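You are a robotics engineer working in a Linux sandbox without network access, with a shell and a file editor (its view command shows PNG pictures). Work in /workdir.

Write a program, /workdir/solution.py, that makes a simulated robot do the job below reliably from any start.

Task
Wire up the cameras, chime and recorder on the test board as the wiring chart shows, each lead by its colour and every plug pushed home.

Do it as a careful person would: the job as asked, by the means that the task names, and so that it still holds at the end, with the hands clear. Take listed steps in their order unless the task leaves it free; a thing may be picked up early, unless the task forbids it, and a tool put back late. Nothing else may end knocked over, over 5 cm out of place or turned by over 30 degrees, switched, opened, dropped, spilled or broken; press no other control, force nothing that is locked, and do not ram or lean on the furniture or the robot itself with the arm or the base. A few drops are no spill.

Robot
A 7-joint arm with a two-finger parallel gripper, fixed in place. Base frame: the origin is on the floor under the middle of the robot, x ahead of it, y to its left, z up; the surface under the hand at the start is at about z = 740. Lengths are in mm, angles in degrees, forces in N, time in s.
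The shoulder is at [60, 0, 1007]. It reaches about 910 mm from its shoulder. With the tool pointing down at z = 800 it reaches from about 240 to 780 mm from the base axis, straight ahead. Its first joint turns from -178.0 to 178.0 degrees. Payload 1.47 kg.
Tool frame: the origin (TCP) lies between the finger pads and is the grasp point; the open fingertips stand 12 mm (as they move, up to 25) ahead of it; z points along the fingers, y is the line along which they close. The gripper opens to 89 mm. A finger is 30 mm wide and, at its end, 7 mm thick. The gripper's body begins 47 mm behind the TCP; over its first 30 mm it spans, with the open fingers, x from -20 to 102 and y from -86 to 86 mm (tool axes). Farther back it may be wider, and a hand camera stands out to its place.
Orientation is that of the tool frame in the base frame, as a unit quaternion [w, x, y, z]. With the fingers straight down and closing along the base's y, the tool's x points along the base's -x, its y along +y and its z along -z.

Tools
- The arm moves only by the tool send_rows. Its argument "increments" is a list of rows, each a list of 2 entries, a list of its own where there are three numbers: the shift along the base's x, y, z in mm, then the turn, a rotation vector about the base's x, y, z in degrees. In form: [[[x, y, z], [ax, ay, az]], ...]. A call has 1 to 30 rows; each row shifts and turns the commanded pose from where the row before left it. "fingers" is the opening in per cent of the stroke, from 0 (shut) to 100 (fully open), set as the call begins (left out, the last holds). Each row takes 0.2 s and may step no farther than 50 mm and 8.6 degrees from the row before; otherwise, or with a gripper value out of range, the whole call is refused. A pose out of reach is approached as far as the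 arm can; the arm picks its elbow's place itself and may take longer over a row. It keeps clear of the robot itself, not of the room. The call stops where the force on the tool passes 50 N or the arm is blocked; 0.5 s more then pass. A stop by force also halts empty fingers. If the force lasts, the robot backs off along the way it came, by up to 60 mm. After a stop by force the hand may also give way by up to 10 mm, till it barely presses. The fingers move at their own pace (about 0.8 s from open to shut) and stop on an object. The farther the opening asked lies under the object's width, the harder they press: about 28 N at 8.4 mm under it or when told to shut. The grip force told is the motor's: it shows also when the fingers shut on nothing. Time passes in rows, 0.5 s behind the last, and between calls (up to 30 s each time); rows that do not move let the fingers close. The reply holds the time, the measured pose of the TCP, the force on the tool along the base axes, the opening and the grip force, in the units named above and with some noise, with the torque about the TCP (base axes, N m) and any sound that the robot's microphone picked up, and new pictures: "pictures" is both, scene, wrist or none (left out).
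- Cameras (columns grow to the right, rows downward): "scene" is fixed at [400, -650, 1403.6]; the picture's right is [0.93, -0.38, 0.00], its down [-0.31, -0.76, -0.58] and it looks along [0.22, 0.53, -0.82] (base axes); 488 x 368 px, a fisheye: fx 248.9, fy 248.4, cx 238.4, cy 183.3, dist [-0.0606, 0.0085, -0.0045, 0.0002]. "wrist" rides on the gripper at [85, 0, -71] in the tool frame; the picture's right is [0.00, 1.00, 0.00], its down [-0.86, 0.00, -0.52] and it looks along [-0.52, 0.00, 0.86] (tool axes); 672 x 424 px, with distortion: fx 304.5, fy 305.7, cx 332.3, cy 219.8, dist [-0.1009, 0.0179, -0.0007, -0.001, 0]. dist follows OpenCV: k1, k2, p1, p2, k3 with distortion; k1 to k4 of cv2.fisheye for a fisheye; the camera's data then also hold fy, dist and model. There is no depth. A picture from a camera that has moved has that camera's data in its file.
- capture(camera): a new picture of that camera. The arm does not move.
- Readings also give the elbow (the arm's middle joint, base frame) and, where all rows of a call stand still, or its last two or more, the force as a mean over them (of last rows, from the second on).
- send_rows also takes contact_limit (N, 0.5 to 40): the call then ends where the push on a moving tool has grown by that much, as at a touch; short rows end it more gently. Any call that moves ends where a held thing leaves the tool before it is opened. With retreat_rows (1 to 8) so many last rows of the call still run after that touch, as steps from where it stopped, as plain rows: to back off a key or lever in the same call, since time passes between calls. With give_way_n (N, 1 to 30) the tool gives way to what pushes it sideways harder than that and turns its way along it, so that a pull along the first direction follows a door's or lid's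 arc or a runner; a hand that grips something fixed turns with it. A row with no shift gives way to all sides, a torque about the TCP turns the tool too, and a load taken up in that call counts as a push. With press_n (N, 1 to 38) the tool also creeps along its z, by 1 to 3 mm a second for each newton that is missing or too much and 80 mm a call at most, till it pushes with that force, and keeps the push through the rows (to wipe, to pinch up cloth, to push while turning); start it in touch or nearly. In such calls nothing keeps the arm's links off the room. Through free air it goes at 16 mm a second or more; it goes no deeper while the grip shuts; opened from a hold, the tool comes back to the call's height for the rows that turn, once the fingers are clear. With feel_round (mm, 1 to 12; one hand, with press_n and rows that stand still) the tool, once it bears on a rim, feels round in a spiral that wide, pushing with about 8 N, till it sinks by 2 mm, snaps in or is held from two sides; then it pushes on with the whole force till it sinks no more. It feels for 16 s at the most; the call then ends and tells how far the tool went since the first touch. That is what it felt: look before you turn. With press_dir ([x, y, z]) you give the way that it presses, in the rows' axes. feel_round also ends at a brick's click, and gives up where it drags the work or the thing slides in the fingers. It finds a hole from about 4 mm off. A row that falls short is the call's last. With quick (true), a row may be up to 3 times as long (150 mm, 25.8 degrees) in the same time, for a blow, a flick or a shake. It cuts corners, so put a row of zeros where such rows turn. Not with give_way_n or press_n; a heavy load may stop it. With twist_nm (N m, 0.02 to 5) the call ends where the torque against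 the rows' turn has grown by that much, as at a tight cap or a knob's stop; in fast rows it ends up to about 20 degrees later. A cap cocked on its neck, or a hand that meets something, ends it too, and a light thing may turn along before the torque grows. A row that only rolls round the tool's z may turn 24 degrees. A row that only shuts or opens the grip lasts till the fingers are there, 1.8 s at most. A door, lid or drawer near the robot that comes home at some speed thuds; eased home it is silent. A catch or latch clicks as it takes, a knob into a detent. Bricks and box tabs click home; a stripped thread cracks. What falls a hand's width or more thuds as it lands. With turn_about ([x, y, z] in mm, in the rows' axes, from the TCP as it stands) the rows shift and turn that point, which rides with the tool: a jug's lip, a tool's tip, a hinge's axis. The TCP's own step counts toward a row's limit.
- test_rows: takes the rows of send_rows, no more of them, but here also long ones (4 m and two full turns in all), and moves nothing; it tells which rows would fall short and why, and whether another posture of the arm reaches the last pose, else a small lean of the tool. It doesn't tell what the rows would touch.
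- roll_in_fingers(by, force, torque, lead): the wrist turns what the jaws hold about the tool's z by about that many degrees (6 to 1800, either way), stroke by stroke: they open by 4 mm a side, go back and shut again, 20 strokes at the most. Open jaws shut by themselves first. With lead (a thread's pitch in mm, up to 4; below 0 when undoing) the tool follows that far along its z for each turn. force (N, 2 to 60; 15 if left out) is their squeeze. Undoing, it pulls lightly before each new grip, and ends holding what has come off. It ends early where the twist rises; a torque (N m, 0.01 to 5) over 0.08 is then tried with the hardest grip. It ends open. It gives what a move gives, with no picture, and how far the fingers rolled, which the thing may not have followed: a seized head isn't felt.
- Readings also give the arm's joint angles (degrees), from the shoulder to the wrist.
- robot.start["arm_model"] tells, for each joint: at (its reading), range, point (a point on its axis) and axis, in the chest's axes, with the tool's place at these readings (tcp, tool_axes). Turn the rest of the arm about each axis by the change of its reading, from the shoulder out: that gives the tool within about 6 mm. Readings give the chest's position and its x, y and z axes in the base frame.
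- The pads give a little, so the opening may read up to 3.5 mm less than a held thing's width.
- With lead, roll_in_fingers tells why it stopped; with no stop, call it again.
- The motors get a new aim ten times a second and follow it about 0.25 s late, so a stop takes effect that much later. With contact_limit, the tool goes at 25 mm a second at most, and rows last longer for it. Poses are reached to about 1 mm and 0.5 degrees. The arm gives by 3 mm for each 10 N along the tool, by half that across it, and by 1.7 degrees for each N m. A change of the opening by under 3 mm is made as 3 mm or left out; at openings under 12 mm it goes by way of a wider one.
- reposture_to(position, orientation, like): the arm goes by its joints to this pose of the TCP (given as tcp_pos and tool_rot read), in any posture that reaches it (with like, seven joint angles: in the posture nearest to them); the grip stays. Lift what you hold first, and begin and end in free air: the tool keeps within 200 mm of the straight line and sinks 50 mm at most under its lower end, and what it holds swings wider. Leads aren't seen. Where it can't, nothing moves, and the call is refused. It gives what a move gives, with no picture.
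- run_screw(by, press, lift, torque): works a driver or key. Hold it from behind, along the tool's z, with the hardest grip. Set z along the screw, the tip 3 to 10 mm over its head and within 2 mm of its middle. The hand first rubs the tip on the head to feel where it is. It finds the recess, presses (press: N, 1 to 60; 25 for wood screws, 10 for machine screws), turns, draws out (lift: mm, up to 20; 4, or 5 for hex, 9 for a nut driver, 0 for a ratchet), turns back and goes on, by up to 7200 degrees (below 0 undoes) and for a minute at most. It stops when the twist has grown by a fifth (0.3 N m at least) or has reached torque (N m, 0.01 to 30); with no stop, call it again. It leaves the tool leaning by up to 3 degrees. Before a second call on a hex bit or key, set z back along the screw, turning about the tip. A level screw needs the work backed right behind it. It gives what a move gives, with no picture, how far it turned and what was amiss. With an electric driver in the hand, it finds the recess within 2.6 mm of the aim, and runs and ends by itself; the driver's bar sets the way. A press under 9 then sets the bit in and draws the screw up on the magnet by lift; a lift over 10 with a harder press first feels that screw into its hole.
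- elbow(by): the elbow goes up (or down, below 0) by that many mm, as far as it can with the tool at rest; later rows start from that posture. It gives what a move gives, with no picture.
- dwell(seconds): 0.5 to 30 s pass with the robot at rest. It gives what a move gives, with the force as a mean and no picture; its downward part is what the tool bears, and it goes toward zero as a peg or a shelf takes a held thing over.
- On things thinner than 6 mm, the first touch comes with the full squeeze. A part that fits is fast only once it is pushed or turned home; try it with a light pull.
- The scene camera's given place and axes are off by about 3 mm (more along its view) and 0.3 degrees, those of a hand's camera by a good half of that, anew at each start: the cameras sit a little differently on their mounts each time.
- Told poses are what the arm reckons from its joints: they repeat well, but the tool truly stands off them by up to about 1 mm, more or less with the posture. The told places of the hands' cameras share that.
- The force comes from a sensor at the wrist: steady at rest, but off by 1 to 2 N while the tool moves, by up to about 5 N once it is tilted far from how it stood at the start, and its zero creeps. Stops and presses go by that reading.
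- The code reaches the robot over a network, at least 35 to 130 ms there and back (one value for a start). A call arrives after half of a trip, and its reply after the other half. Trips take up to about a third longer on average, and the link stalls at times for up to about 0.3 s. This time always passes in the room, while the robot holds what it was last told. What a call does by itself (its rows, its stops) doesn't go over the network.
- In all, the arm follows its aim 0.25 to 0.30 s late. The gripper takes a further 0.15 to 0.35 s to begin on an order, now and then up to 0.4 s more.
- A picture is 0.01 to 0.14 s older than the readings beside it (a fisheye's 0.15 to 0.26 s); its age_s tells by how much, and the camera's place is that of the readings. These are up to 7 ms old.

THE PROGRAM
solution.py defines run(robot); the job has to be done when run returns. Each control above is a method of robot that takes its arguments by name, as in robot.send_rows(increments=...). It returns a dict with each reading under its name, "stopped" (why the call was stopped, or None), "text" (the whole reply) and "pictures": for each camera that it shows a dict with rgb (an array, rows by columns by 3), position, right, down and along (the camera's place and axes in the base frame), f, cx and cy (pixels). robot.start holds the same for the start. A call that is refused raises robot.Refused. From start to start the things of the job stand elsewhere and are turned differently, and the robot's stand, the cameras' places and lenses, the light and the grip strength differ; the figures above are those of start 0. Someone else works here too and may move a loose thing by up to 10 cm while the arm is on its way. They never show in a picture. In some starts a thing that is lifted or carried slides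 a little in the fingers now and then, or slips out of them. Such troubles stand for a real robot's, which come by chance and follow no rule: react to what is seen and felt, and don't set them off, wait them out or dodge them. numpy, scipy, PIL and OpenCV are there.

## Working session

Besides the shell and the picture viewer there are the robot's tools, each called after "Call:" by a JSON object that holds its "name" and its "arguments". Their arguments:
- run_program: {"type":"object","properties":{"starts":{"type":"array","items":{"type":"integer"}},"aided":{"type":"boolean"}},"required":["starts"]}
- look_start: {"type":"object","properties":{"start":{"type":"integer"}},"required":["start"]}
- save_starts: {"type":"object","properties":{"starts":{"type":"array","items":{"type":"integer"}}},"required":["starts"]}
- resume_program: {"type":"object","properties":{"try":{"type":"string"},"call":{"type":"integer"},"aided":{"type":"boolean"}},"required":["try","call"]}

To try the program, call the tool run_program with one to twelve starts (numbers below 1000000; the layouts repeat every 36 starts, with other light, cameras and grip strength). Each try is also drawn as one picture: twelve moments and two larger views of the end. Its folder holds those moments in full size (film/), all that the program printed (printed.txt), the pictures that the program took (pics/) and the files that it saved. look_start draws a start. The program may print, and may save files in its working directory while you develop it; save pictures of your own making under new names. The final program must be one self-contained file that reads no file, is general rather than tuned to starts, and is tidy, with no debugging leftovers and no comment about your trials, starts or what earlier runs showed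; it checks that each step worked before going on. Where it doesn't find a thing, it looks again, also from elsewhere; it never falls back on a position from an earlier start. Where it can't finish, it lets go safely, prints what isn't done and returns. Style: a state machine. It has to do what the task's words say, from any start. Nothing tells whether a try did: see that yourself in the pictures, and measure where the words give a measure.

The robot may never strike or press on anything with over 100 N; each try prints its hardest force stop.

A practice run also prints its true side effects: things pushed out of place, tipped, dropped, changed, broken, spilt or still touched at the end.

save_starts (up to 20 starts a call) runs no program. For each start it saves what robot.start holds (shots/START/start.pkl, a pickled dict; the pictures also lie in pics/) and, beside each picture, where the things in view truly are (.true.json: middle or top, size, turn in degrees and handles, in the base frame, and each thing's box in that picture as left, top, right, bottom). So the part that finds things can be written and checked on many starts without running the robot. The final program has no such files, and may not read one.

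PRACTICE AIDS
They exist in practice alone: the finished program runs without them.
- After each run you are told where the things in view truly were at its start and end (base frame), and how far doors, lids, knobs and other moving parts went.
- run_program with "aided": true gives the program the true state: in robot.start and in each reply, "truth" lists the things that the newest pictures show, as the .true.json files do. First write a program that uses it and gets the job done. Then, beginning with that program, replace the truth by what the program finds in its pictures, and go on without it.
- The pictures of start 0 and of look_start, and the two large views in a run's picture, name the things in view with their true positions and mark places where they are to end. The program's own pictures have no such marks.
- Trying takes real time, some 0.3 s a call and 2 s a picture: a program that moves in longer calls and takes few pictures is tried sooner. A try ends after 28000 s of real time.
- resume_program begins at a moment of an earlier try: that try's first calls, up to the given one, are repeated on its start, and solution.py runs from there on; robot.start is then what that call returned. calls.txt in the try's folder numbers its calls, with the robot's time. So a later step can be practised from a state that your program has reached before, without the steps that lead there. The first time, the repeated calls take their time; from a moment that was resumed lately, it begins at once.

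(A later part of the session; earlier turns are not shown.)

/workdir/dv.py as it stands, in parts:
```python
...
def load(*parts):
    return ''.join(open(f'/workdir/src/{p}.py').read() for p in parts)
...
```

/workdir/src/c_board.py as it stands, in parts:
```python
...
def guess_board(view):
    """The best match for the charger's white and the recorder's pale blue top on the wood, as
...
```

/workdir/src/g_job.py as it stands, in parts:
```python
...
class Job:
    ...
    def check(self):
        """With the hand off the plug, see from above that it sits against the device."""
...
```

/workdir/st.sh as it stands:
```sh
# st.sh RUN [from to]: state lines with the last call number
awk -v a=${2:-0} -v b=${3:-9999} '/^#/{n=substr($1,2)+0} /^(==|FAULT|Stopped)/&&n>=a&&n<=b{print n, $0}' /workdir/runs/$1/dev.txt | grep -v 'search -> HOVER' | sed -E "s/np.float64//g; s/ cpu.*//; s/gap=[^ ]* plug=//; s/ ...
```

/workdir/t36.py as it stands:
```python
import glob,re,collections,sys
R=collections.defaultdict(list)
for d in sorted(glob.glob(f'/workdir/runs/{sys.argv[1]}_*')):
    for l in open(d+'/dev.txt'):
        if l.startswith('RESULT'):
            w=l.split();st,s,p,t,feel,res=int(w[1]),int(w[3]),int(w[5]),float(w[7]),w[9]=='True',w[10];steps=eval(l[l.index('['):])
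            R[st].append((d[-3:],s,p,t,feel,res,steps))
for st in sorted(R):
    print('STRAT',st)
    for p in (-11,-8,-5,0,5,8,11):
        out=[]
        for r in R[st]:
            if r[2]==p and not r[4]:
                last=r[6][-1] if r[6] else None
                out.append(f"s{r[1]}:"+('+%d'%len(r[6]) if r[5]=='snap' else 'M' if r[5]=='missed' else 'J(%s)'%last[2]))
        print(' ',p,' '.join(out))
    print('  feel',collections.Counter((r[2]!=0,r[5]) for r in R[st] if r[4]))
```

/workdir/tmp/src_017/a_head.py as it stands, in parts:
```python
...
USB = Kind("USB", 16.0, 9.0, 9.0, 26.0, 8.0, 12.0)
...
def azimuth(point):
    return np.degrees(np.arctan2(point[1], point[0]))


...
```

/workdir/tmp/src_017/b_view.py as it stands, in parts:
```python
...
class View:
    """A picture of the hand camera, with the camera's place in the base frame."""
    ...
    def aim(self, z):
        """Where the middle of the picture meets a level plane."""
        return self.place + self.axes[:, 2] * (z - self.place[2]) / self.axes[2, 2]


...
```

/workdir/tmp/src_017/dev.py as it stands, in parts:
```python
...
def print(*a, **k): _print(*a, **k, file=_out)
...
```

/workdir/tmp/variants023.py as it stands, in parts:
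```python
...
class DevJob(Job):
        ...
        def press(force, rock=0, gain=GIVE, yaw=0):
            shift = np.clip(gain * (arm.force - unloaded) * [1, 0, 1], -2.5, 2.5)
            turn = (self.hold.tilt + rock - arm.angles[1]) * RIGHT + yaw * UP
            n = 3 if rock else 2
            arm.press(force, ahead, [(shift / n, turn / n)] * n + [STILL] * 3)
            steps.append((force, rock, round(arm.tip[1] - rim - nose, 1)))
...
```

```bash
cd /workdir; cut -c1-230 runs/025_start408/dev.txt | sed -E 's/np.float64//g' | grep -v test_rows | head -90
```

```text
#1 t5 find_board:688 F[53.5, 466.5, 379.6] A[83.4, 36.0, -0.1] w0.0 f[0, 0, 0] j[130, 24, 48, -10] PIC
#2 t9 find_board:688 F[-167.4, 424.2, 379.6] A[111.3, 36.0, 0.0] w0.0 f[0, 0, 0] j[126, -35, 51, 32] PIC out of reach, approached as far as the arm can: row 7 (row 7: the arm would meet the robot's body; short by 21
#3 t13 find_board:688 F[313.3, 350.8, 379.8] A[48.4, 36.0, 0.2] w0.0 f[-1, 0, 0] j[131, -54, 69, 46] PIC
#4 t15 look_over:676 F[0.8, -92.4, 349.4] A[90.1, 31.1, -0.1] w0.0 f[0, -1, 0] j[114, -55, 64, 30] PIC
== find_board -> BRACE None sNone gap=None plug=None tilt=None cpu3.8
#5 t20 brace:701 F[-30.0, -34.3, 19.8] A[89.9, 11.9, 0.1] w0.0 f[0, 0, 0] j[106, -69, 53, 40]
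#6 t22 brace:702 F[-30.1, -10.1, 19.7] A[90.1, 11.3, -0.1] w0.0 f[0, -5, 2] j[99, -68, 55, 37] row 10: LIM; the commanded pose now lies on the row's line, as far along as the tool got
#7 t24 press:562 F[-30.1, -10.1, 19.9] A[90.2, 10.3, -0.5] w0.0 f[3, -30, 11] j[98, -68, 57, 36]
#8 t26 brace:705 F[-30.0, -44.2, 74.5] A[89.6, 13.6, 0.3] w0.0 f[0, 0, 0] j[109, -65, 54, 39]
#9 t29 brace:701 F[233.5, -34.6, 20.9] A[90.3, 12.2, -0.1] w0.0 f[0, 0, 0] j[87, -65, 58, 6]
#10 t31 brace:702 F[234.1, -13.2, 19.8] A[90.2, 11.8, 0.2] w0.0 f[-1, -4, 2] j[80, -64, 60, 4] row 9: LIM; the commanded pose now lies on the row's line, as far along as the tool got
#11 t34 press:562 F[234.0, -13.2, 20.2] A[90.2, 10.4, 0.4] w0.0 f[-5, -28, 9] j[78, -63, 62, 4]
#12 t35 brace:705 F[233.7, -47.7, 75.1] A[90.1, 13.8, -0.2] w0.0 f[0, 0, 0] j[92, -62, 59, 6]
#13 t39 brace:701 F[-139.0, -44.8, 70.0] A[89.8, 12.0, 0.0] w0.0 f[0, 0, 0] j[103, -85, 78, 53] out of reach, approached as far as the arm can: row 16 (row 16: joint 1 at its end (1 is at the shoulder); sho
#14 t40 brace:702 F[-137.3, -44.1, 71.1] A[89.9, 11.9, -0.1] w0.0 f[0, 0, 0] j[103, -85, 78, 53] out of reach, approached as far as the arm can: row 1 (row 1: joint 1 at its end (1 is at the shoulder); short
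#15 t40 press:562 F[-136.9, -42.8, 71.0] A[89.9, 11.9, -0.1] w0.0 f[0, 0, 0] j[103, -85, 78, 53] out of reach, approached as far as the arm can: row 1 (row 1: joint 1 at its end (1 is at the shoulder); short
#16 t42 brace:705 F[-137.7, -88.0, 125.8] A[89.9, 12.4, -0.0] w0.0 f[0, 0, 0] j[111, -80, 82, 56]
#17 t44 look_over:676 F[-0.7, -93.6, 350.0] A[90.2, 31.1, 0.1] w0.0 f[0, -1, 0] j[111, -76, 86, 40] PIC
== brace -> READ_CHART None sNone gap=None plug=None tilt=None cpu0.8
#18 t48 read_chart:714 F[29.0, -129.8, 259.8] A[179.8, 28.2, -38.0] w0.0 f[0, 0, 0] j[126, -71, 71, -72] PIC
== read_chart -> SURVEY None sNone gap=None plug=None tilt=None cpu0.1
#19 t52 survey:729 F[-205.2, -119.6, 150.0] A[90.0, 12.2, -0.1] w0.0 f[-1, -1, 0] j[114, -70, 77, 61]
#20 t53 feel_floor:721 F[-204.5, -97.0, 126.0] A[90.0, 12.0, 0.2] w28.0 f[0, 0, 0] j[112, -68, 69, 58] out of reach, approached as far as the arm can: row 2 (row 2: joint 1 at its end (1 is at the shoulder); short
#21 t55 feel_floor:722 F[-203.2, -96.0, 115.1] A[89.5, 12.1, 0.3] w28.0 f[0, 0, 0] j[112, -75, 74, 61] out of reach, approached as far as the arm can: row 7 (row 7: joint 1 at its end (1 is at the shoulder); short
#22 t56 feel_floor:724 F[-202.7, -94.6, 114.2] A[89.5, 12.1, 0.3] w28.0 f[0, 0, 0] j[112, -74, 73, 60] out of reach, approached as far as the arm can: row 1 (row 1: joint 1 at its end (1 is at the shoulder); short
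#23 t57 survey:732 F[-201.5, -95.3, 113.7] A[87.9, 12.4, 0.3] w28.0 f[0, 0, 0] j[112, -75, 74, 62] PIC out of reach, approached as far as the arm can: row 1 (row 1: joint 1 at its end (1 is at the shoulder); short
#24 t60 survey:732 F[35.2, -120.2, 71.1] A[0.2, 12.0, 0.2] w28.0 f[0, 0, 0] j[111, -69, 78, 126] PIC
#25 t62 survey:732 F[245.2, -120.1, 69.8] A[359.9, 12.0, 0.2] w28.0 f[0, 0, 0] j[98, -73, 76, 103] PIC
#26 t66 feel_floor:721 F[234.8, -44.4, 13.9] A[89.9, 12.0, -0.4] w28.0 f[0, 0, 0] j[88, -79, 67, 9]
#27 t68 feel_floor:722 F[234.6, -44.9, 2.6] A[89.9, 11.9, -0.3] w28.0 f[0, 0, 1] j[88, -80, 66, 9] row 8: LIM; the commanded pose now lies on the row's line, as far along as the tool got
#28 t70 feel_floor:724 F[234.8, -60.3, 69.5] A[90.3, 12.2, 0.1] w28.0 f[0, 0, 0] j[91, -74, 71, 8]
#29 t73 survey:732 F[235.7, -120.2, 69.7] A[180.1, 12.1, -0.1] w28.0 f[0, 0, 0] j[82, -67, 91, -89] PIC
#30 t75 survey:732 F[19.9, -119.5, 69.7] A[180.0, 12.0, 0.0] w28.0 f[0, 0, 0] j[107, -68, 83, -61] PIC
#31 t77 survey:732 F[-222.9, -118.6, 69.8] A[179.6, 11.9, 0.2] w28.0 f[0, 0, 0] j[108, -70, 77, -34] PIC
== survey -> SEARCH None sNone gap=None plug=None tilt=None cpu0.4
#32 t78 sweep:767 F[-219.9, -122.8, 70.4] A[179.9, 12.0, 0.1] w28.0 f[0, 0, 0] j[108, -70, 77, -34] PIC out of reach, approached as far as the arm can: row 1 (row 1: joint 1 at its end (1 is at the shoulder); short
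#33 t84 sweep:767 F[-137.0, -125.3, 170.4] A[180.3, 11.9, -0.2] w28.0 f[0, 0, 0] j[106, -61, 87, -43] PIC
#34 t90 sweep:767 F[-6.7, -124.6, 170.1] A[180.0, 12.1, -0.1] w28.0 f[0, 0, 0] j[103, -62, 92, -57] PIC
#35 t101 sweep:767 F[37.2, -125.3, 169.7] A[360.0, 11.9, 0.2] w28.0 f[0, 0, 0] j[107, -52, 79, 118] PIC
#36 t106 sweep:767 F[167.1, -125.5, 169.3] A[360.0, 12.1, 0.0] w28.0 f[0, 0, 0] j[101, -56, 79, 105] PIC
#37 t112 sweep:767 F[282.0, -125.5, 169.7] A[360.0, 12.1, 0.0] w28.0 f[0, 0, 0] j[89, -60, 80, 92] PIC
== search -> SEARCH None sNone gap=None plug=None tilt=None cpu24.9
#38 t116 sweep:767 F[281.4, -125.3, 169.9] A[360.0, 12.1, 0.0] w28.0 f[0, 0, 0] j[89, -60, 80, 92] PIC
#39 t121 sweep:767 F[167.1, -125.0, 169.8] A[360.0, 12.2, 0.0] w28.0 f[0, 0, 0] j[101, -56, 78, 104] PIC
#40 t127 sweep:767 F[37.2, -124.8, 169.9] A[360.0, 12.2, 0.0] w28.0 f[0, 0, 0] j[107, -52, 79, 118] PIC
#41 t137 sweep:767 F[-6.6, -124.6, 170.1] A[180.0, 11.8, -0.2] w28.0 f[0, 0, 0] j[103, -61, 92, -57] PIC
#42 t144 sweep:767 F[-136.3, -124.6, 169.9] A[180.0, 11.8, -0.2] w28.0 f[0, 0, 0] j[106, -61, 87, -43] PIC
#43 t150 sweep:767 F[-231.8, -124.6, 170.9] A[179.8, 12.3, -0.5] w28.0 f[0, 0, 0] j[104, -50, 74, -40] PIC out of reach, approached as far as the arm can: row 4 (row 4: joint 1 at its end (1 is at the shoulder); short
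== search -> SEARCH None sNone gap=None plug=None tilt=None cpu25.2
== search -> HOVER black sNone gap=None plug=('USB', [-330.3, -77.6], (179.7), (0.92)) tilt=None cpu0.0
#44 t154 hover:796 F[-231.5, -123.8, 168.9] A[179.8, 12.3, -0.4] w28.0 f[0, 0, 0] j[104, -48, 72, -41] PIC out of reach, approached as far as the arm can: row 1 (row 1: joint 1 at its end (1 is at the shoulder); short
== hover -> GRASP black s3 gap=None plug=('USB', [-330.2, -77.4], (179.4), (0.92)) tilt=None cpu1.0
#52 t156 grasp:846 F[-232.0, -122.4, 167.7] A[179.8, 12.3, -0.4] w28.0 f[0, 0, 0] j[104, -48, 72, -41] out of reach, approached as far as the arm can: row 1 (row 1: joint 1 at its end (1 is at the shoulder); short
#53 t157 grasp:847 F[-231.6, -121.9, 167.5] A[179.5, 12.2, -0.7] w28.0 f[0, 0, 0] j[104, -48, 72, -41] out of reach, approached as far as the arm can: row 1 (row 1: joint 1 at its end (1 is at the shoulder); short
#54 t158 grasp:847 F[-232.0, -122.4, 167.1] A[179.5, 12.2, -0.7] w28.0 f[0, 0, 0] j[104, -48, 72, -41] out of reach, approached as far as the arm can: row 1 (row 1: joint 1 at its end (1 is at the shoulder); short
#55 t162 grasp:848 F[-230.2, -120.8, 140.2] A[179.1, 12.6, -1.3] w28.0 f[0, 0, 0] j[107, -55, 71, -38]
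#56 t162 rise:828 F[-230.4, -120.8, 140.3] A[179.1, 12.6, -1.3] w28.0 f[0, 0, 0] j[107, -55, 71, -38] out of reach, approached as far as the arm can: row 1 (row 1: joint 1 at its end (1 is at the shoulder); short
== grasp -> NUDGE black s3 gap=None plug=('USB', [-330.2, -77.4], (179.4), (0.92)) tilt=None cpu0.0
#57 t164 nudge:873 F[-230.4, -120.8, 140.2] A[179.1, 12.6, -1.3] w0.0 f[0, 0, 0] j[107, -55, 71, -38] out of reach, approached as far as the arm can: row 1 (row 1: joint 1 at its end (1 is at the shoulder); short
#58 t166 nudge:874 F[-229.9, -120.8, 125.3] A[179.1, 12.6, -1.3] w0.0 f[0, 0, 0] j[108, -56, 70, -37]
#59 t169 nudge:875 F[-184.9, -120.9, 125.3] A[179.1, 12.6, -1.3] w0.0 f[0, 0, 0] j[110, -56, 71, -42]
#60 t170 rise:828 F[-185.3, -120.7, 59.9] A[179.1, 12.5, -1.1] w0.0 f[0, 0, 0] j[112, -62, 64, -40]
== nudge -> SEARCH black s3 gap=None plug=('USB', [-330.2, -77.4], (179.4), (0.92)) tilt=None cpu0.0
== search -> HOVER black s3 gap=None plug=('USB', [-330.2, -77.4], (179.4), (0.92)) tilt=None cpu0.0
#61 t171 hover:796 F[-210.0, -107.6, 59.8] A[178.9, 12.3, -0.6] w28.0 f[0, 0, 0] j[106, -71, 75, -36] PIC out of reach, approached as far as the arm can: row 2 (row 2: joint 1 at its end (1 is at the shoulder); short
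== hover -> SEARCH black s3 gap=None plug=('USB', [-330.2, -77.4], (179.4), (0.92)) tilt=None cpu1.2
== search -> HOVER black s3 gap=None plug=('small USB', [-331.4, -117.5], (180.4), (0.94)) tilt=None cpu0.0
#62 t173 hover:796 F[-209.7, -107.5, 60.0] A[179.0, 12.2, -0.6] w28.0 f[0, 0, 0] j[106, -70, 74, -36] PIC out of reach, approached as far as the arm can: row 1 (row 1: joint 1 at its end (1 is at the shoulder); short
== hover -> SEARCH black s3 gap=None plug=('small USB', [-331.4, -117.5], (180.4), (0.94)) tilt=None cpu1.2
#63 t175 sweep:767 F[-210.8, -107.8, 63.5] A[178.9, 12.2, -0.5] w28.0 f[0, 0, 0] j[106, -70, 74, -36] PIC out of reach, approached as far as the arm can: row 1 (row 1: joint 1 at its end (1 is at the shoulder); short
#64 t182 sweep:767 F[-137.0, -125.6, 170.4] A[179.7, 12.1, -0.5] w28.0 f[0, 0, 0] j[106, -59, 84, -44] PIC
#65 t188 sweep:767 F[-6.7, -124.6, 169.8] A[179.8, 12.3, -0.0] w28.0 f[0, 0, 0] j[103, -60, 90, -58] PIC
#66 t199 sweep:767 F[37.4, -124.9, 169.8] A[0.1, 12.1, -0.0] w28.0 f[0, 0, 0] j[107, -48, 76, 116] PIC
#67 t205 sweep:767 F[166.6, -125.2, 170.0] A[359.9, 12.1, 0.0] w28.0 f[0, 0, 0] j[101, -53, 76, 103] PIC
#68 t210 sweep:767 F[282.0, -125.4, 169.2] A[359.9, 12.1, 0.0] w28.0 f[0, 0, 0] j[90, -56, 78, 91] PIC
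== search -> SEARCH black s3 gap=None plug=('small USB', [-331.4, -117.5], (180.4), (0.94)) tilt=None cpu26.5
Traceback (most recent call last):
  File "solution.py", line 1059, in run
    try: job.run()
         ~~~~~~~^^
  File "solution.py", line 649, in run
    state = getattr(self, state.name.lower())()
  File "solution.py", line 1050, in f
    t = time.process_time(); nxt = inner(self)
                                   ~~~~~^^^^^^
  File "<string>", line 3, in search
SystemError: enough
```

View /workdir/tmp/a.png

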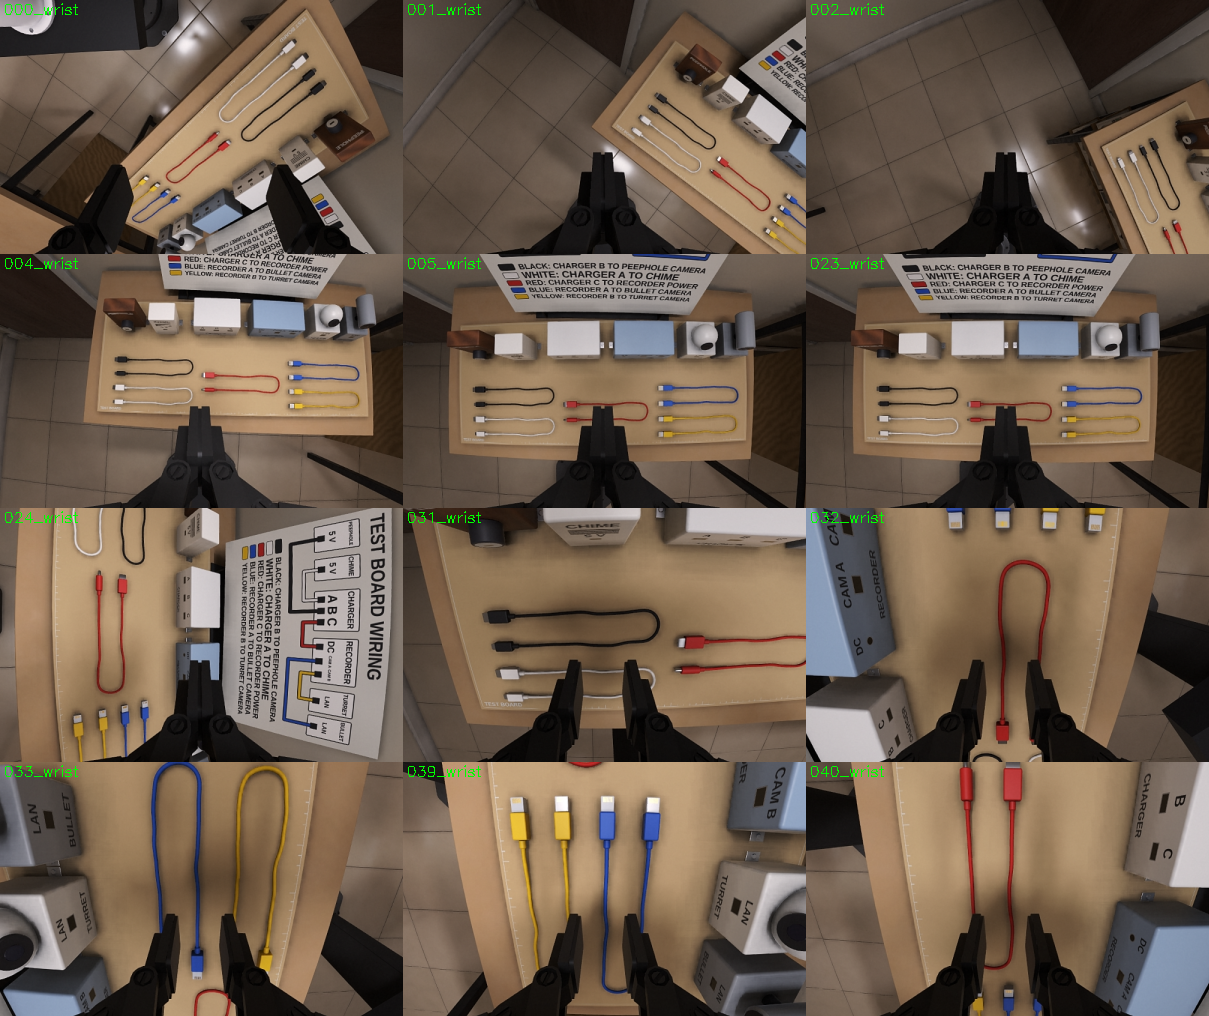

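```bash
cd /workdir
cat > t37.py <<'E'
import pickle,glob,numpy as np,sys
np.set_printoptions(precision=0,suppress=True,linewidth=200)
L=pickle.load(open('runs/025_start408/log.pkl','rb'))
for e in L[:20]:
    if 'joint angles' in e: print(e['n'],np.array(e['joint angles']),np.array(e['tcp_pos']),np.array(e['elbow']))
print([e['text'] for e in L if e['n']==13][0][:700])
for f in sorted(glob.glob('runs/02[123]_*/log.pkl')):
    L=pickle.load(open(f,'rb'))
    J=np.array([e['joint angles'] for e in L if 'joint angles' in e])
    short=[(e['n'],e['tag'][0]) for e in L if 'out of reach' in e['text'] and e['call']=='send_rows']
    print(f[5:17],'first',J[0,[0,2,4]],'min',J[3:].min(0),'max',J[3:].max(0),len(short),short[:2])
E
python t37.py; cat kin.py | head -40
```

```text
0 [  66.  -22.    0.  122.    0.   80. -114.] [ 206.  337. 1065.] [  35.  -54. 1299.]
1 [ 53. -37.  31. 130.  24.  48. -10.] [  52.  452. 1148.] [ -46.  -95. 1268.]
2 [161. -33. -31. 126. -35.  51.  32.] [-162.  410. 1148.] [ 184.  -15. 1277.]
3 [118. -53. -37. 131. -54.  69.  46.] [ 304.  340. 1148.] [ 185. -172. 1216.]
4 [128. -46. -62. 114. -55.  64.  30.] [ 458.  348. 1119.] [ 217. -125. 1227.]
5 [ 170.  -57. -113.  106.  -69.   53.   40.] [478. 420. 792.] [ 322.    2. 1148.]
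6 [ 174.  -60. -114.   99.  -68.   55.   37.] [495. 438. 792.] [ 328.   20. 1135.]
7 [ 175.  -60. -115.   98.  -68.   57.   36.] [495. 438. 792.] [ 328.   25. 1134.]
8 [ 164.  -52. -106.  109.  -65.   54.   39.] [471. 412. 847.] [ 305.  -18. 1175.]
9 [ 155.  -66. -114.   87.  -65.   58.    6.] [672. 241. 793.] [ 331.  -75. 1106.]
10 [ 159.  -68. -114.   80.  -64.   60.    4.] [687. 256. 792.] [ 339.  -54. 1094.]
11 [ 161.  -69. -115.   78.  -63.   62.    4.] [688. 256. 793.] [ 341.  -47. 1092.]
12 [ 149.  -61. -109.   92.  -62.   59.    6.] [662. 231. 847.] [ 313.  -93. 1133.]
13 [175. -75. -91. 103. -85.  78.  53.] [396. 491. 842.] [ 346.   30. 1083.]
14 [175. -74. -91. 103. -85.  78.  53.] [397. 490. 844.] [ 346.   30. 1084.]
15 [176. -75. -91. 103. -85.  78.  53.] [399. 491. 844.] [ 346.   30. 1084.]
16 [168. -70. -84. 111. -80.  82.  56.] [367. 459. 898.] [ 339.   -4. 1111.]
17 [145. -68. -57. 111. -76.  86.  40.] [ 457.  355. 1119.] [ 299. -114. 1143.]
18 [128. -99. -64. 126. -71.  71. -72.] [ 463.  294. 1025.] [ 277. -203.  985.]
19 [172. -60. -84. 114. -70.  77.  61.] [296. 476. 922.] [ 315.   16. 1160.]
time: 38.7
tcp_pos: [395.7, 491.1, 842.5]
tool_rot: [-0.041, 0.915, 0.389, 0.096]
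wrist_force: [-0.4, -0.3, -0.3]
wrist_torque: [0.06, -0.06, 0.0]
gripper_width: 0.0
grip_force: 22.5
joint angles: [175.4, -74.8, -91.3, 103.3, -85.0, 78.0, 53.2]
elbow: [346.1, 29.9, 1082.9]
out of reach, approached as far as the arm can: row 16 (row 16: joint 1 at its end (1 is at the shoulder); short by 16.0 mm and 0.0 degrees)
joints allow a turn about the tool's z of: [120.0, -220.0]
chest position: [-0.1, -0.0, 1007.2]
chest axes: [[1.0, 0.0, 0.0], [0.0, 1.0, 0.0], [0.0, 0.0, 1.0]]
021_start0/l first [53.  1. -0.] min [ -87.  -32.  -38.   71.  -50.   24. -130.] max [ 84.  61. 103. 147.  28.  66. 136.] 0 []
021_start10/ first [ 65. -47. -36.] min [ -21.  -15.  -66.   69.  -43.   25. -149.] max [114.  57.  58. 133.  45.  66. 120.] 0 []
021_start16/ first [50.  1. -0.] min [  -3.   -4.  -21.   22.  -30.   34. -144.] max [ 93.  75.  45. 125.  57.  82. 123.] 0 []
021_start17/ first [ 82. -48. -41.] min [ -15.   -2.  -31.   23.  -26.   30. -152.] max [ 88.  74.  43. 123.  55.  90. 107.] 1 [(189, 'hover:787')]
021_start2/l first [82.  1.  0.] min [ -12.   -5.  -24.   32.  -29.   33. -145.] max [ 84.  74.  42. 125.  55.  80. 118.] 0 []
021_start22/ first [ 80. -41. -37.] min [ -14.   -3.  -24.   32.  -30.   33. -148.] max [ 83.  72.  43. 123.  56.  83. 115.] 0 []
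021_start24/ first [-110.   73.   48.] min [-103.  -66. -140.   85.  -72.   19. -141.] max [175.  48. 108. 152.  26.  90. 130.] 1 [(213, 'inspect:979')]
021_start25/ first [44.  2. -0.] min [-132.  -58.  -35.   53.  -40.   25. -145.] max [ 72.  39. 162. 145.  60.  81. 139.] 0 []
021_start3/l first [-88.  48.  38.] min [ -25.  -13.  -23.   45.  -47.   28. -153.] max [ 72.  64.  66. 134.  52.  82. 123.] 0 []
021_start32/ first [44. -3. -1.] min [ -14.  -14.   -9.   33.  -44.   27. -138.] max [ 76.  74.  60. 137.  55.  80. 136.] 0 []
021_start35/ first [81.  0.  0.] min [  20. -103. -116.   83.  -84.   23. -142.] max [176.  43.  25. 151.  42.  90. 120.] 3 [(2, 'find_board:679'), (13, 'brace:692')]
021_start4/l first [51.  1. -0.] min [ -16.   -1.  -25.   24.  -30.   30. -161.] max [ 77.  74.  46. 126.  56.  91. 106.] 1 [(198, 'hover:787')]
022_start0/l first [53.  1. -0.] min [-124.  -54.  -40.   64.  -53.   20. -142.] max [ 90.  61. 153. 147.  60.  79. 154.] 0 []
022_start10/ first [ 65. -47. -36.] min [ -68.  -14.  -39.   49.  -80.   15. -149.] max [ 69.  73. 108. 148.  46.  91. 155.] 0 []
022_start16/ first [50.  1. -0.] min [  -4.  -39.  -54.   21.  -41.    9. -144.] max [103.  79.  60. 134.  57.  86. 123.] 8 [(39, 'grasp:847'), (42, 'nudge:873')]
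022_start17/ first [ 82. -48. -41.] min [ -15.   -2.  -30.   36.  -28.   30. -153.] max [ 87.  68.  45. 123.  56.  85. 125.] 0 []
022_start2/l first [82.  1.  0.] min [   0.   -5.  -87.   33.  -29.   33. -145.] max [125.  73.  42. 126.  61.  81. 136.] 0 []
022_start22/ first [ 80. -41. -37.] min [   2.   -3.  -24.   36.  -33.   31. -148.] max [ 82.  70.  46. 123.  56.  73. 116.] 0 []
022_start24/ first [-110.   73.   48.] min [-103.  -66. -144.   79.  -72.   19. -151.] max [175.  43. 109. 147.  39.  90. 149.] 1 [(297, 'inspect:988')]
022_start25/ first [44.  2. -0.] min [-115.  -51.  -36.   70.  -41.    5. -132.] max [ 73.  39. 156. 146.  42.  74. 136.] 0 []
022_start3/l first [-88.  48.  38.] min [ -29.  -13.  -33.   66.  -57.    9. -154.] max [ 70.  58.  72. 140.  52.  74. 140.] 0 []
022_start32/ first [44. -3. -1.] min [ -14.  -14.   -6.   26.  -44.   27. -137.] max [ 84.  76.  58. 136.  54.  81. 136.] 0 []
022_start35/ first [81.  0.  0.] min [  20. -102. -120.   83.  -84.   18. -134.] max [176.  43.  25. 150.  68.  90. 132.] 3 [(2, 'find_board:688'), (13, 'brace:701')]
022_start4/l first [51.  1. -0.] min [ -20.  -44.  -56.   30.  -49.   30. -159.] max [102.  71.  69. 135.  52.  87. 137.] 0 []
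023_start290 first [ 69. -33. -18.] min [ -10.  -39.  -33.   23.  -31.   11. -146.] max [ 91.  78.  45. 135.  56.  88. 120.] 21 [(79, 'press:562'), (80, 'press:562')]
023_start292 first [23.  8. -0.] min [ -19.  -92. -117.   24.  -97.   14. -158.] max [176.  77.  46. 136.  64.  99. 122.] 9 [(443, 'press:562'), (691, 'brace:702')]
023_start300 first [ 68. -31. -17.] min [ -16.  -41.  -61.   67.  -40.    7. -150.] max [108.  56.  57. 136.  48.  73. 122.] 0 []
023_start301 first [69.  0.  0.] min [  -2.  -47.  -74.   21.  -41.   27. -149.] max [124.  75.  49. 135.  55.  93. 128.] 1 [(148, 'press:562')]
023_start302 first [-92.  40.  31.] min [ -28.  -80. -128.   23.  -82.    1. -157.] max [176.  73.  78. 145.  52.  93. 131.] 3 [(542, 'resight:742'), (635, 'survey:732')]
023_start303 first [92.  1.  0.] min [-138.  -42.  -54.   71.  -43.    8. -140.] max [ 97.  54. 154. 148.  71.  69. 138.] 0 []
023_start304 first [ 53. -18.  -4.] min [  -3.   -5.  -42.   20.  -30.   13. -145.] max [ 98.  76.  44. 126.  57.  84. 123.] 3 [(39, 'grasp:847'), (42, 'nudge:873')]
023_start305 first [86.  0.  0.] min [  -8.  -99. -115.   29.  -98.   14. -132.] max [176.  71.  30. 132.  44.  89. 107.] 20 [(2, 'find_board:688'), (7, 'press:562')]
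023_start306 first [ 82. -48. -40.] min [ -25.  -43.  -54.   24.  -55.   23. -125.] max [110.  72.  82. 139.  36.  91. 140.] 2 [(66, 'resight:742'), (104, 'resight:742')]
023_start307 first [83.  0.  0.] min [ -20.  -39.  -42.   53.  -73.    1. -132.] max [ 95.  62.  82. 143.  38.  73. 139.] 0 []
023_start308 first [ 78. -40. -32.] min [ -38.  -61. -138.   84.  -33.    4. -152.] max [160.  46.  60. 155.  65.  67. 133.] 0 []
023_start320 first [61. -0. -0.] min [  -8.  -15.  -12.   22.  -38.   15. -136.] max [ 87.  74.  51. 137.  52.  89. 134.] 7 [(82, 'press:562'), (192, 'press:562')]
import numpy as np,pickle
from scipy.spatial.transform import Rotation as Ro
from scipy.optimize import minimize
np.set_printoptions(precision=0,suppress=True,linewidth=200)
st=pickle.load(open('shots/0/start.pkl','rb'));M=st['arm_model']
AT=np.array(M['at']);PT=np.array(M['point'])+[0,0,1007];AX=np.array(M['axis']);AX/=np.linalg.norm(AX,axis=1)[:,None]
T0=np.array(M['tcp'])+[0,0,1007];R0=np.array(M['tool_axes']).T;RNG=np.array(M['range'])
def rot(a,t):
    K=np.array([[0,-a[2],a[1]],[a[2],0,-a[0]],[-a[1],a[0],0]]);return np.eye(3)+np.sin(t)*K+(1-np.cos(t))*K@K
def fk(q):
    R=np.eye(3);t=np.zeros(3);P=[];A=[]
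    for i in range(7):
        P.append(R@PT[i]+t);A.append(R@AX[i])
        r=rot(AX[i],np.radians(q[i]-AT[i]));t=t+R@(PT[i]-r@PT[i]);R=R@r
    p=R@T0+t;A=np.array(A);P=np.array(P)
    return p,R@R0,np.vstack([np.cross(A,p-P).T,A.T*300])*np.pi/180,P
def ik(p,R,q,pref=None,W=None,n=150):
    q=np.array(q,float)
    for i in range(n):
        pp,RR,J,_=fk(q)
        e=np.r_[p-pp,Ro.from_matrix(R@RR.T).as_rotvec()*300]
        Ji=J.T@np.linalg.inv(J@J.T+0.01*np.eye(6))
        dq=Ji@e
        if pref is not None and i<n-10:
            N=np.linalg.svd(J)[2][-1]
            dq+=N*np.clip(N@((pref-q)*W)*0.3,-3,3)
        q=q+dq/max(1,np.abs(dq).max()/10)
    return q,np.linalg.norm(e)
def ori(yaw,head,tilt):
    return Ro.from_euler('z',yaw+head,degrees=True).as_matrix()@Ro.from_euler('y',-tilt,degrees=True).as_matrix()@np.diag([-1,1,-1.])
boards=pickle.load(open('boards.pkl','rb'))
def W(s,p):
    x,y,yaw=boards[s];return np.array([x,y,748])+Ro.from_euler('z',yaw,degrees=True).apply(p)
def family(p,R,q0):
    q,e=ik(p,R,q0,n=60)
    if e>1: return None
    out=[q]
    for sg in (1,-1):
        qq=q.copy();Np=None
        for k in range(70):
```

```bash
cd /workdir; cat dv.py | head -40; cat > t38.py <<'E'
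import pickle,glob,numpy as np,sys,os
from dv import *
boards=pickle.load(open('boards.pkl','rb'))
rows=[]
for f in sorted(glob.glob('shots/*/start.pkl'),key=lambda f:int(f.split('/')[1])):
    s=int(f.split('/')[1]); st=pickle.load(open(f,'rb'))
    v=View(st['pictures']['wrist']); sc,o,y=guess_board(v)
    b=boards[s%36]; true=azimuth(b[:2])
    rows.append((s,sc,azimuth(o)-true,azimuth(st['tcp_pos'])-true,azimuth(v.aim(748))-true))
r=np.array(rows); np.set_printoptions(precision=2,suppress=True,linewidth=200)
print(len(r)); print(r[np.abs(r[:,2])>10]); print('tcp az err',np.sort(r[:,3]).round()); print('aim az err',np.sort(r[:,4]).round()); print('scores good',np.sort(r[np.abs(r[:,2])<=10,1]))
E
python t38.py
```

```text
import pickle,json,glob,os,time,sys
def load(*parts):
    return ''.join(open(f'/workdir/src/{p}.py').read() for p in parts)
exec(load(*[p for p in ('a_head','b_view','c_board','d_chart','e_plugs') if os.path.exists(f'/workdir/src/{p}.py')]))
np.set_printoptions(precision=2,suppress=True,linewidth=200)
def pic(f):
    d=json.load(open(f[:-4]+'.json'));d['rgb']=cv2.imread(f)[...,::-1];return d
def entries(run):
    """(log entry, View) for each picture of a run"""
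    log=pickle.load(open(f'/workdir/runs/{run}/log.pkl','rb'));fs=sorted(glob.glob(f'/workdir/runs/{run}/pics/*wrist.png'),key=lambda f:int(os.path.basename(f).split('_')[0]))
    es=[e for e in log if 'wrist' in e['pic']]
    if len(es)!=len(fs): print('mismatch',len(es),len(fs))
    for e,f in zip(es,fs): e['file']=f
    return es,log
def board_of(e):
    o,y,m,off=e['board'];b=Board(o,y);b.mount=m.copy();b.offsets=off.copy();return b
def view_of(e,b=None):
    v=View(pic(e['file']))
    if b is not None: v.correct(b.mount)
    return v
def tool_of(e,b):
    w,x,y,z=e['tool_rot'];R=b.axes.T@Rotation.from_quat([x,y,z,w]).as_matrix()
    return b.from_base(e['tcp_pos'])+25*R[:,2],R
100
[[  1.     0.64  36.99  30.3   11.35]
 [  2.     0.62  32.81  28.63  14.55]
 [  4.     0.56 -29.57  12.73   1.7 ]
 [ 13.     0.61 -51.86  13.11   0.02]
 [ 14.     0.63 -82.46 -35.83 -35.37]
 [ 16.     0.7   12.83  -1.95 -12.87]
 [ 19.     0.6   37.3   37.43  14.27]
 [ 20.     0.68  26.33  40.52  25.52]
 [ 22.     0.64 -69.79 -45.33 -44.82]
 [ 23.     0.65  15.01   4.24  -8.66]
 [ 26.     0.61  49.68  31.04   9.72]
 [ 27.     0.65  14.9   11.94   0.48]
 [ 28.     0.66  37.85  35.25  16.13]
 [ 30.     0.71  16.02   2.33  -5.99]
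 [ 34.     0.65 -64.75 -45.94 -43.75]
 [ 35.     0.57  61.69  23.43   1.76]
 [ 36.     0.7   15.32   1.02  -9.66]
 [ 37.     0.56  13.97   7.74  -4.72]
 [101.     0.68  33.7   25.52   6.64]
 [102.     0.62  19.04  24.    11.25]
 [103.     0.62  41.6   22.06   8.42]
 [105.     0.59  46.54  27.97   9.16]
 [106.     0.57 -17.26  18.82   7.34]
 [109.     0.62  13.78   6.27  -8.05]
 [111.     0.66  14.76  -0.81  -7.71]
 [113.     0.62  13.58  15.58   1.21]
 [114.     0.66 -28.62  17.48   6.75]
 [116.     0.62  10.89  26.    10.79]
 [117.     0.67  29.3   24.77   5.47]
 [118.     0.53  13.9   17.46   1.35]
 [120.     0.59 -31.55  15.25   3.09]
 [121.     0.62  62.85  30.62  12.09]
 [122.     0.69  14.67   3.85  -6.24]
 [123.     0.64  40.47  39.01  16.17]
 [124.     0.59  33.16  13.03  -0.43]
 [125.     0.67  13.26   9.58  -2.24]
 [129.     0.63  54.38  28.69   7.57]
 [130.     0.61  35.76  33.29  14.18]
 [133.     0.61  41.58  20.98   3.06]
 [134.     0.62  13.32  12.39  -0.27]
 [135.     0.61  14.9   13.8   -1.21]
 [136.     0.63  37.49  38.2   15.71]
 [137.     0.58  44.04  28.46  11.13]
 [138.     0.59  41.86  37.5   22.03]
 [141.     0.61  32.7   27.05   9.34]
 [147.     0.75  13.75   3.15  -4.65]
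 [148.     0.59  13.21   5.59  -2.94]
 [149.     0.71  13.12   7.64  -3.58]
 [150.     0.6   14.89  15.31   3.94]
 [151.     0.6   18.02  28.38  11.47]
 [158.     0.6   41.33  38.47  22.24]
 [159.     0.64  41.54  18.7    2.22]]
tcp az err [-49. -46. -45. -45. -44. -43. -43. -43. -41. -40. -39. -39. -39. -38. -38. -37. -37. -36. -35. -31. -31. -31. -28. -26. -25. -25. -22. -20. -20. -20. -17. -17. -15. -14. -10. -10.  -9.  -9.  -9.
  -8.  -6.  -4.  -4.  -3.  -2.  -1.  -0.   1.   1.   2.   2.   3.   4.   4.   6.   6.   6.   7.   8.   8.  10.  12.  12.  13.  13.  13.  14.  15.  15.  16.  17.  17.  19.  19.  19.  19.  21.  22.
  23.  24.  25.  26.  26.  27.  28.  28.  28.  29.  29.  30.  31.  31.  33.  35.  37.  37.  38.  38.  39.  41.]
aim az err [-46. -45. -44. -44. -44. -44. -44. -42. -42. -42. -41. -41. -40. -39. -39. -38. -38. -36. -36. -36. -35. -34. -33. -33. -30. -28. -28. -27. -26. -26. -26. -25. -22. -21. -20. -19. -19. -19. -18.
 -17. -16. -14. -13. -12. -11. -11. -10.  -9.  -9.  -9.  -8.  -8.  -7.  -6.  -6.  -5.  -5.  -4.  -3.  -3.  -2.  -1.  -0.  -0.   0.   0.   1.   1.   2.   2.   2.   3.   3.   4.   5.   5.   7.   7.
   7.   7.   8.   8.   9.   9.  10.  11.  11.  11.  11.  11.  12.  14.  14.  15.  16.  16.  16.  22.  22.  26.]
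scores good [0.57 0.57 0.63 0.63 0.63 0.64 0.64 0.66 0.66 0.67 0.67 0.67 0.67 0.67 0.68 0.68 0.68 0.68 0.7  0.71 0.72 0.72 0.72 0.73 0.73 0.73 0.74 0.74 0.74 0.74 0.74 0.75 0.76 0.76 0.76 0.76 0.77 0.77 0.8
 0.8  0.8  0.8  0.81 0.82 0.83 0.85 0.86 0.92]
```

```bash
cd /workdir; sed -n '/^#36 /,/^#56 /p' runs/022_start16/dev.txt | sed -E 's/np.float64//g' | cut -c1-250; echo; sed -n '/^#37 /,/^#43 /p' runs/021_start16/dev.txt | sed -E 's/np.float64//g' | cut -c1-200; grep -h -i 'N *(\|passed 50\|force on the tool pass' runs/02[123]_*/dev.txt | cut -c1-200 | head -20
```

```text
#36 t130 hover:796 F[-268.5, -79.0, 59.4] A[180.0, 12.1, 0.3] w28.1 f[0, 0, 0] j[65, -30, 62, -51] PIC
== hover -> GRASP black s3 gap=None plug=('USB', [-330.2, -77.2], (179.8), (0.96)) tilt=None cpu1.7
#38 t134 grasp:846 F[-325.0, -79.1, 58.7] A[179.8, 3.1, -0.3] w28.1 f[0, 0, -1] j[21, -17, 83, -55]
#39 t135 grasp:847 F[-325.0, -78.9, 59.7] A[179.8, 3.2, -0.3] w28.1 f[0, 0, 0] j[21, -17, 83, -55] out of reach, approached as far as the arm can: row 1 (row 1: the arm is stretched; short by 5.0 mm and 0.0 de
#40 t138 grasp:848 F[-324.8, -78.9, 33.2] A[179.8, 3.2, -0.3] w28.1 f[0, 0, 0] j[32, -13, 75, -54]
#41 t140 rise:828 F[-324.8, -79.2, 60.0] A[179.8, 3.2, -0.4] w28.1 f[0, 0, 0] j[27, -13, 80, -55]
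== grasp -> NUDGE black s3 gap=None plug=('USB', [-330.2, -77.2], (179.8), (0.96)) tilt=None cpu0.0
#42 t141 nudge:873 F[-325.6, -80.1, 59.9] A[179.8, 3.1, -0.3] w0.0 f[0, 0, 0] j[27, -12, 80, -55] out of reach, approached as far as the arm can: row 1 (row 1: the arm is stretched; short by 23.0 mm and 0.0 d
#43 t143 nudge:874 F[-325.6, -79.4, 44.9] A[179.8, 3.2, -0.4] w0.0 f[0, 0, 0] j[31, -12, 76, -54]
#44 t146 nudge:875 F[-281.0, -80.8, 44.7] A[179.9, 3.2, -0.4] w0.0 f[0, 0, 0] j[55, -6, 66, -58]
#45 t147 rise:828 F[-281.3, -81.1, 59.5] A[179.9, 3.2, -0.4] w0.0 f[0, 0, 0] j[54, -6, 67, -58]
== nudge -> SEARCH black s3 gap=None plug=('USB', [-330.2, -77.2], (179.8), (0.96)) tilt=None cpu0.0
== search -> HOVER black s3 gap=None plug=('USB', [-330.2, -77.2], (179.8), (0.96)) tilt=None cpu0.0
#46 t148 hover:796 F[-266.8, -78.3, 60.2] A[180.0, 12.0, 0.1] w28.1 f[0, 0, 0] j[66, 0, 58, -64] PIC
== hover -> GRASP black s3 gap=None plug=('USB', [-330.7, -77.7], (179.8), (0.96)) tilt=None cpu1.8
#48 t153 grasp:846 F[-326.0, -79.6, 60.8] A[180.1, 3.3, -0.4] w28.1 f[0, 0, 0] j[21, -32, 84, -52]
#49 t154 grasp:847 F[-326.5, -79.8, 61.1] A[180.1, 3.3, -0.4] w28.1 f[0, 0, 0] j[21, -32, 84, -52] out of reach, approached as far as the arm can: row 1 (row 1: the arm is stretched; short by 6.0 mm and 1.0 de
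#50 t157 grasp:848 F[-326.6, -79.8, 34.3] A[179.9, 3.3, -0.2] w28.1 f[0, 0, 0] j[32, -27, 77, -51]
#51 t158 rise:828 F[-326.3, -79.7, 60.5] A[179.9, 3.3, -0.4] w28.1 f[0, 0, 0] j[26, -26, 81, -52]
== grasp -> NUDGE black s3 gap=None plug=('USB', [-330.7, -77.7], (179.8), (0.96)) tilt=None cpu0.0
#52 t159 nudge:873 F[-327.5, -80.2, 60.2] A[179.9, 3.3, -0.4] w0.0 f[0, 0, 0] j[25, -26, 82, -52] out of reach, approached as far as the arm can: row 1 (row 1: the arm is stretched; short by 23.0 mm and 0.0 d
#53 t162 nudge:874 F[-327.4, -80.8, 45.5] A[180.1, 3.4, -0.3] w0.0 f[0, 0, 0] j[30, -26, 78, -51]
#54 t165 nudge:875 F[-282.7, -81.4, 44.7] A[180.1, 3.4, -0.4] w0.0 f[0, 0, 0] j[54, -26, 68, -50]
#55 t166 rise:828 F[-282.8, -81.5, 60.4] A[180.1, 3.4, -0.4] w0.0 f[0, 0, 0] j[54, -26, 70, -51]
== nudge -> SEARCH black s3 gap=None plug=('USB', [-330.7, -77.7], (179.8), (0.96)) tilt=None cpu0.0
== search -> HOVER black s3 gap=None plug=('USB', [-330.7, -77.7], (179.8), (0.96)) tilt=None cpu0.0
#56 t167 hover:796 F[-266.7, -78.1, 60.1] A[179.6, 11.9, 0.0] w28.1 f[0, 0, 0] j[66, -22, 60, -54] PIC

#281 t834 grasp:860 F[172.5, -156.9, 12.1] A[174.9, 2.7, -0.1] w0.0 f[0, -1, 5] j[110, -15, 42, -86] stops so far: 1, the hardest at 50 N row 1: the force on the tool passed its limit at 50 N (the rea
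#13 t39 press:562 F[-204.8, -12.1, 19.2] A[90.4, 10.6, 0.1] w0.0 f[1, -4, 1] j[64, -14, 51, 30] stops so far: 1, the hardest at 50 N row 5: the force on the tool passed its limit at 50 N (the readings
#288 t878 grasp:860 F[122.5, -70.3, 8.7] A[167.9, 12.1, -0.5] w6.4 f[0, 0, -1] j[89, 10, 49, -95] stops so far: 2, the hardest at 50 N row 1: the force on the tool passed its limit at 50 N (the readin
#230 t481 press:562 F[50.8, -18.5, 26.2] A[89.9, -6.4, 0.2] w10.9 f[2, -7, 6] j[50, -10, 76, 4] stops so far: 1, the hardest at 66 N row 5: the force on the tool passed its limit at 66 N (the readings
#279 t587 press:562 F[52.5, -18.5, 28.5] A[90.1, -6.6, -0.1] w10.9 f[1, -7, 3] j[48, -8, 77, 3] out of reach, approached as far as the arm can: row 3 (row 3: the arm is stretched; short by 0.0 mm and 
#296 t630 press:562 F[52.4, -18.2, 37.5] A[90.0, -8.1, -0.1] w10.9 f[1, -5, 3] j[41, -8, 82, 3] out of reach, approached as far as the arm can: row 3 (row 3: the arm is stretched; short by 0.0 mm and 
#328 t695 press:562 F[51.2, -18.9, 27.8] A[90.1, -7.4, 0.1] w10.9 f[-1, -14, -7] j[46, -6, 79, 2] stops so far: 4, the hardest at 67 N row 5: the force on the tool passed its limit at 67 N (the readin
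#345 t729 press:562 F[54.4, -18.9, 31.1] A[90.0, -7.5, 0.2] w10.9 f[1, 0, -1] j[46, -7, 79, 2] out of reach, approached as far as the arm can: row 3 (row 3: the arm is stretched; short by 1.0 mm and 1
#377 t795 press:562 F[51.5, -18.4, 29.0] A[90.0, -6.8, -0.2] w10.9 f[1, -7, 4] j[48, -6, 77, 2] out of reach, approached as far as the arm can: row 3 (row 3: the arm is stretched; short by 0.0 mm and 
#401 t912 brace:702 F[233.9, -36.1, 39.3] A[90.2, 12.1, 0.4] w0.0 f[0, -3, 6] j[112, 32, 34, -36] stops so far: 1, the hardest at 54 N row 3: the force on the tool passed its limit at 54 N (the readin
#405 t918 brace:702 F[234.3, -37.0, 39.2] A[90.0, 12.5, 0.2] w0.0 f[-1, -5, 8] j[113, 32, 32, -36] stops so far: 2, the hardest at 54 N row 3: the force on the tool passed its limit at 52 N (the readi
#419 t958 brace:702 F[235.1, -35.2, 37.4] A[89.8, 12.1, 0.1] w0.0 f[0, -3, 6] j[113, 3, 29, -22] stops so far: 3, the hardest at 54 N row 3: the force on the tool passed its limit at 50 N (the reading
#210 t542 press:562 F[51.0, -19.0, 21.9] A[90.2, -6.1, 0.0] w10.9 f[1, -4, -3] j[48, 10, 76, -10] out of reach, approached as far as the arm can: row 3 (row 3: the arm is stretched; short by 1.0 mm an
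#242 t610 press:562 F[51.3, -18.7, 28.4] A[90.1, -6.4, 0.1] w10.9 f[-1, -7, 3] j[47, 9, 77, -10] out of reach, approached as far as the arm can: row 3 (row 3: the arm is stretched; short by 1.0 mm and
#291 t720 press:562 F[51.3, -18.0, 24.8] A[89.9, -4.8, 0.0] w10.9 f[0, -6, 2] j[52, 6, 73, -9] out of reach, approached as far as the arm can: row 3 (row 3: the arm is stretched; short by 1.0 mm and 1
#340 t832 press:562 F[51.0, -18.2, 25.5] A[89.9, -4.8, 0.1] w10.9 f[0, -6, 3] j[52, 4, 73, -8] out of reach, approached as far as the arm can: row 3 (row 3: the arm is stretched; short by 1.0 mm and 1
#192 t423 press:562 F[-201.6, -15.8, 51.5] A[90.1, -1.7, -0.3] w13.1 f[4, -9, 3] j[38, -12, 78, 31] out of reach, approached as far as the arm can: row 3 (row 3: the arm is stretched; short by 3.0 mm 
#209 t460 press:562 F[-196.3, -16.1, 55.4] A[90.2, -2.2, -0.1] w13.1 f[4, -9, 3] j[39, -11, 78, 30] out of reach, approached as far as the arm can: row 3 (row 3: the arm is stretched; short by 2.0 mm 
```

```bash
cd /workdir
cp -r src tmp/src_d2; cat ps.py; python ps.py 021 | tail -25; python t36.py 023 | cut -c1-170 | grep -E 's (5|0|1) ' | head -50
```

```text
"""push statistics of a batch"""
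import sys,glob
from dv import *
for d in sorted(glob.glob(f'/workdir/runs/{sys.argv[1]}_*'),key=lambda d:int(d.split('start')[-1])):
    log=pickle.load(open(d+'/log.pkl','rb'));out=[];cur=None
    for e in log:
        tags=[t.split(':')[0] for t in e['tag']]
        if 'tcp_pos' not in e or 'board' not in e: continue
        b=board_of(e)
        if tags[:1]==['grasp'] and e['kw'].get('contact_limit')==3:
            F,R=tool_of(e,b);t=np.degrees(np.arccos(-R[2,2]));T=F[2]-15*np.sin(np.radians(t))
            out.append(f" s{e['lead'][1]}"+(f"(T{T:.1f})" if abs(T)>1 else '')+':')
        if 'push' in tags and ('press_n' in e['kw'] or e['kw'].get('contact_limit',0)>12):
            out.append('+' if 'snap' in e['text'] else '-')
    print(os.path.basename(d)[4:].ljust(9),''.join(out))
start0     s3:-+-- s0:--+-- s4:--+-- s5:-+-- s2:-+-- s1:--+-- s6:----------+-- s9:--+-- s7:--+-- s8:-+--
start2     s3:--+-- s0:--+-- s4:--+-- s5:--+-- s2:-+-- s1:--+-- s6:--+-- s9:--+-- s7:--+-- s8:-+--
start3     s3:----+-- s0:--+-- s4:-+-- s5:--+-- s2:----+-- s1:-+-- s6:--+-- s9:----+-- s7:--+-- s8:--+--
start4     s3:--+-- s0:--+-- s4:--+-- s5:-+-- s2:-+-- s1:--+-- s6:--+-- s9:--+-- s7:-+-- s8:--+--
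start10    s3:--+-- s0:--+-- s4:-+-- s5:-+-- s2:-+-- s1:--+-- s6:--+-- s9:--+-- s7:-+--
start16    s3:----+-- s0:--+-- s4:--+-- s5:-+-- s2:--+-- s1:----+-- s6:--+-- s9:-+-- s7:--+-- s8:-+--
start17    s3:-+-- s0:--+-- s4:--+-- s5:--+-- s2:--+-- s1:--+-- s6:-+-- s9:--+-- s7:-+-- s8:--+--
start22    s3:--+-- s0:----+-- s4:---+-- s5:-+-- s2:-+-- s1:--+-- s6:-+-- s9:--+-- s7:-+-- s8:-+--
start24    s3:-+-- s0:--+-- s4:-+-- s5:-+-- s2:--+-- s1:-+-- s6:-+-- s9:--+-- s7:-+-- s8:--+--
start25    s3:-+-- s0:--+-- s4:-+-- s5:--+-- s2:--+-- s1:-+-- s6:--+-- s9:--+-- s7:--+-- s8:-+--
start32    s3:--+-- s0:--+-- s4:-+-- s5:-+-- s2:---+-- s1:--+-- s6:-+-- s9:-+-- s7:-+-- s8:--+--
start35    s3:-+-- s0:--+-- s4:--+-- s5:--+-- s2:--+-- s1:--+-- s6:-+-- s9:--+-- s7:--+-- s8:-+--
```

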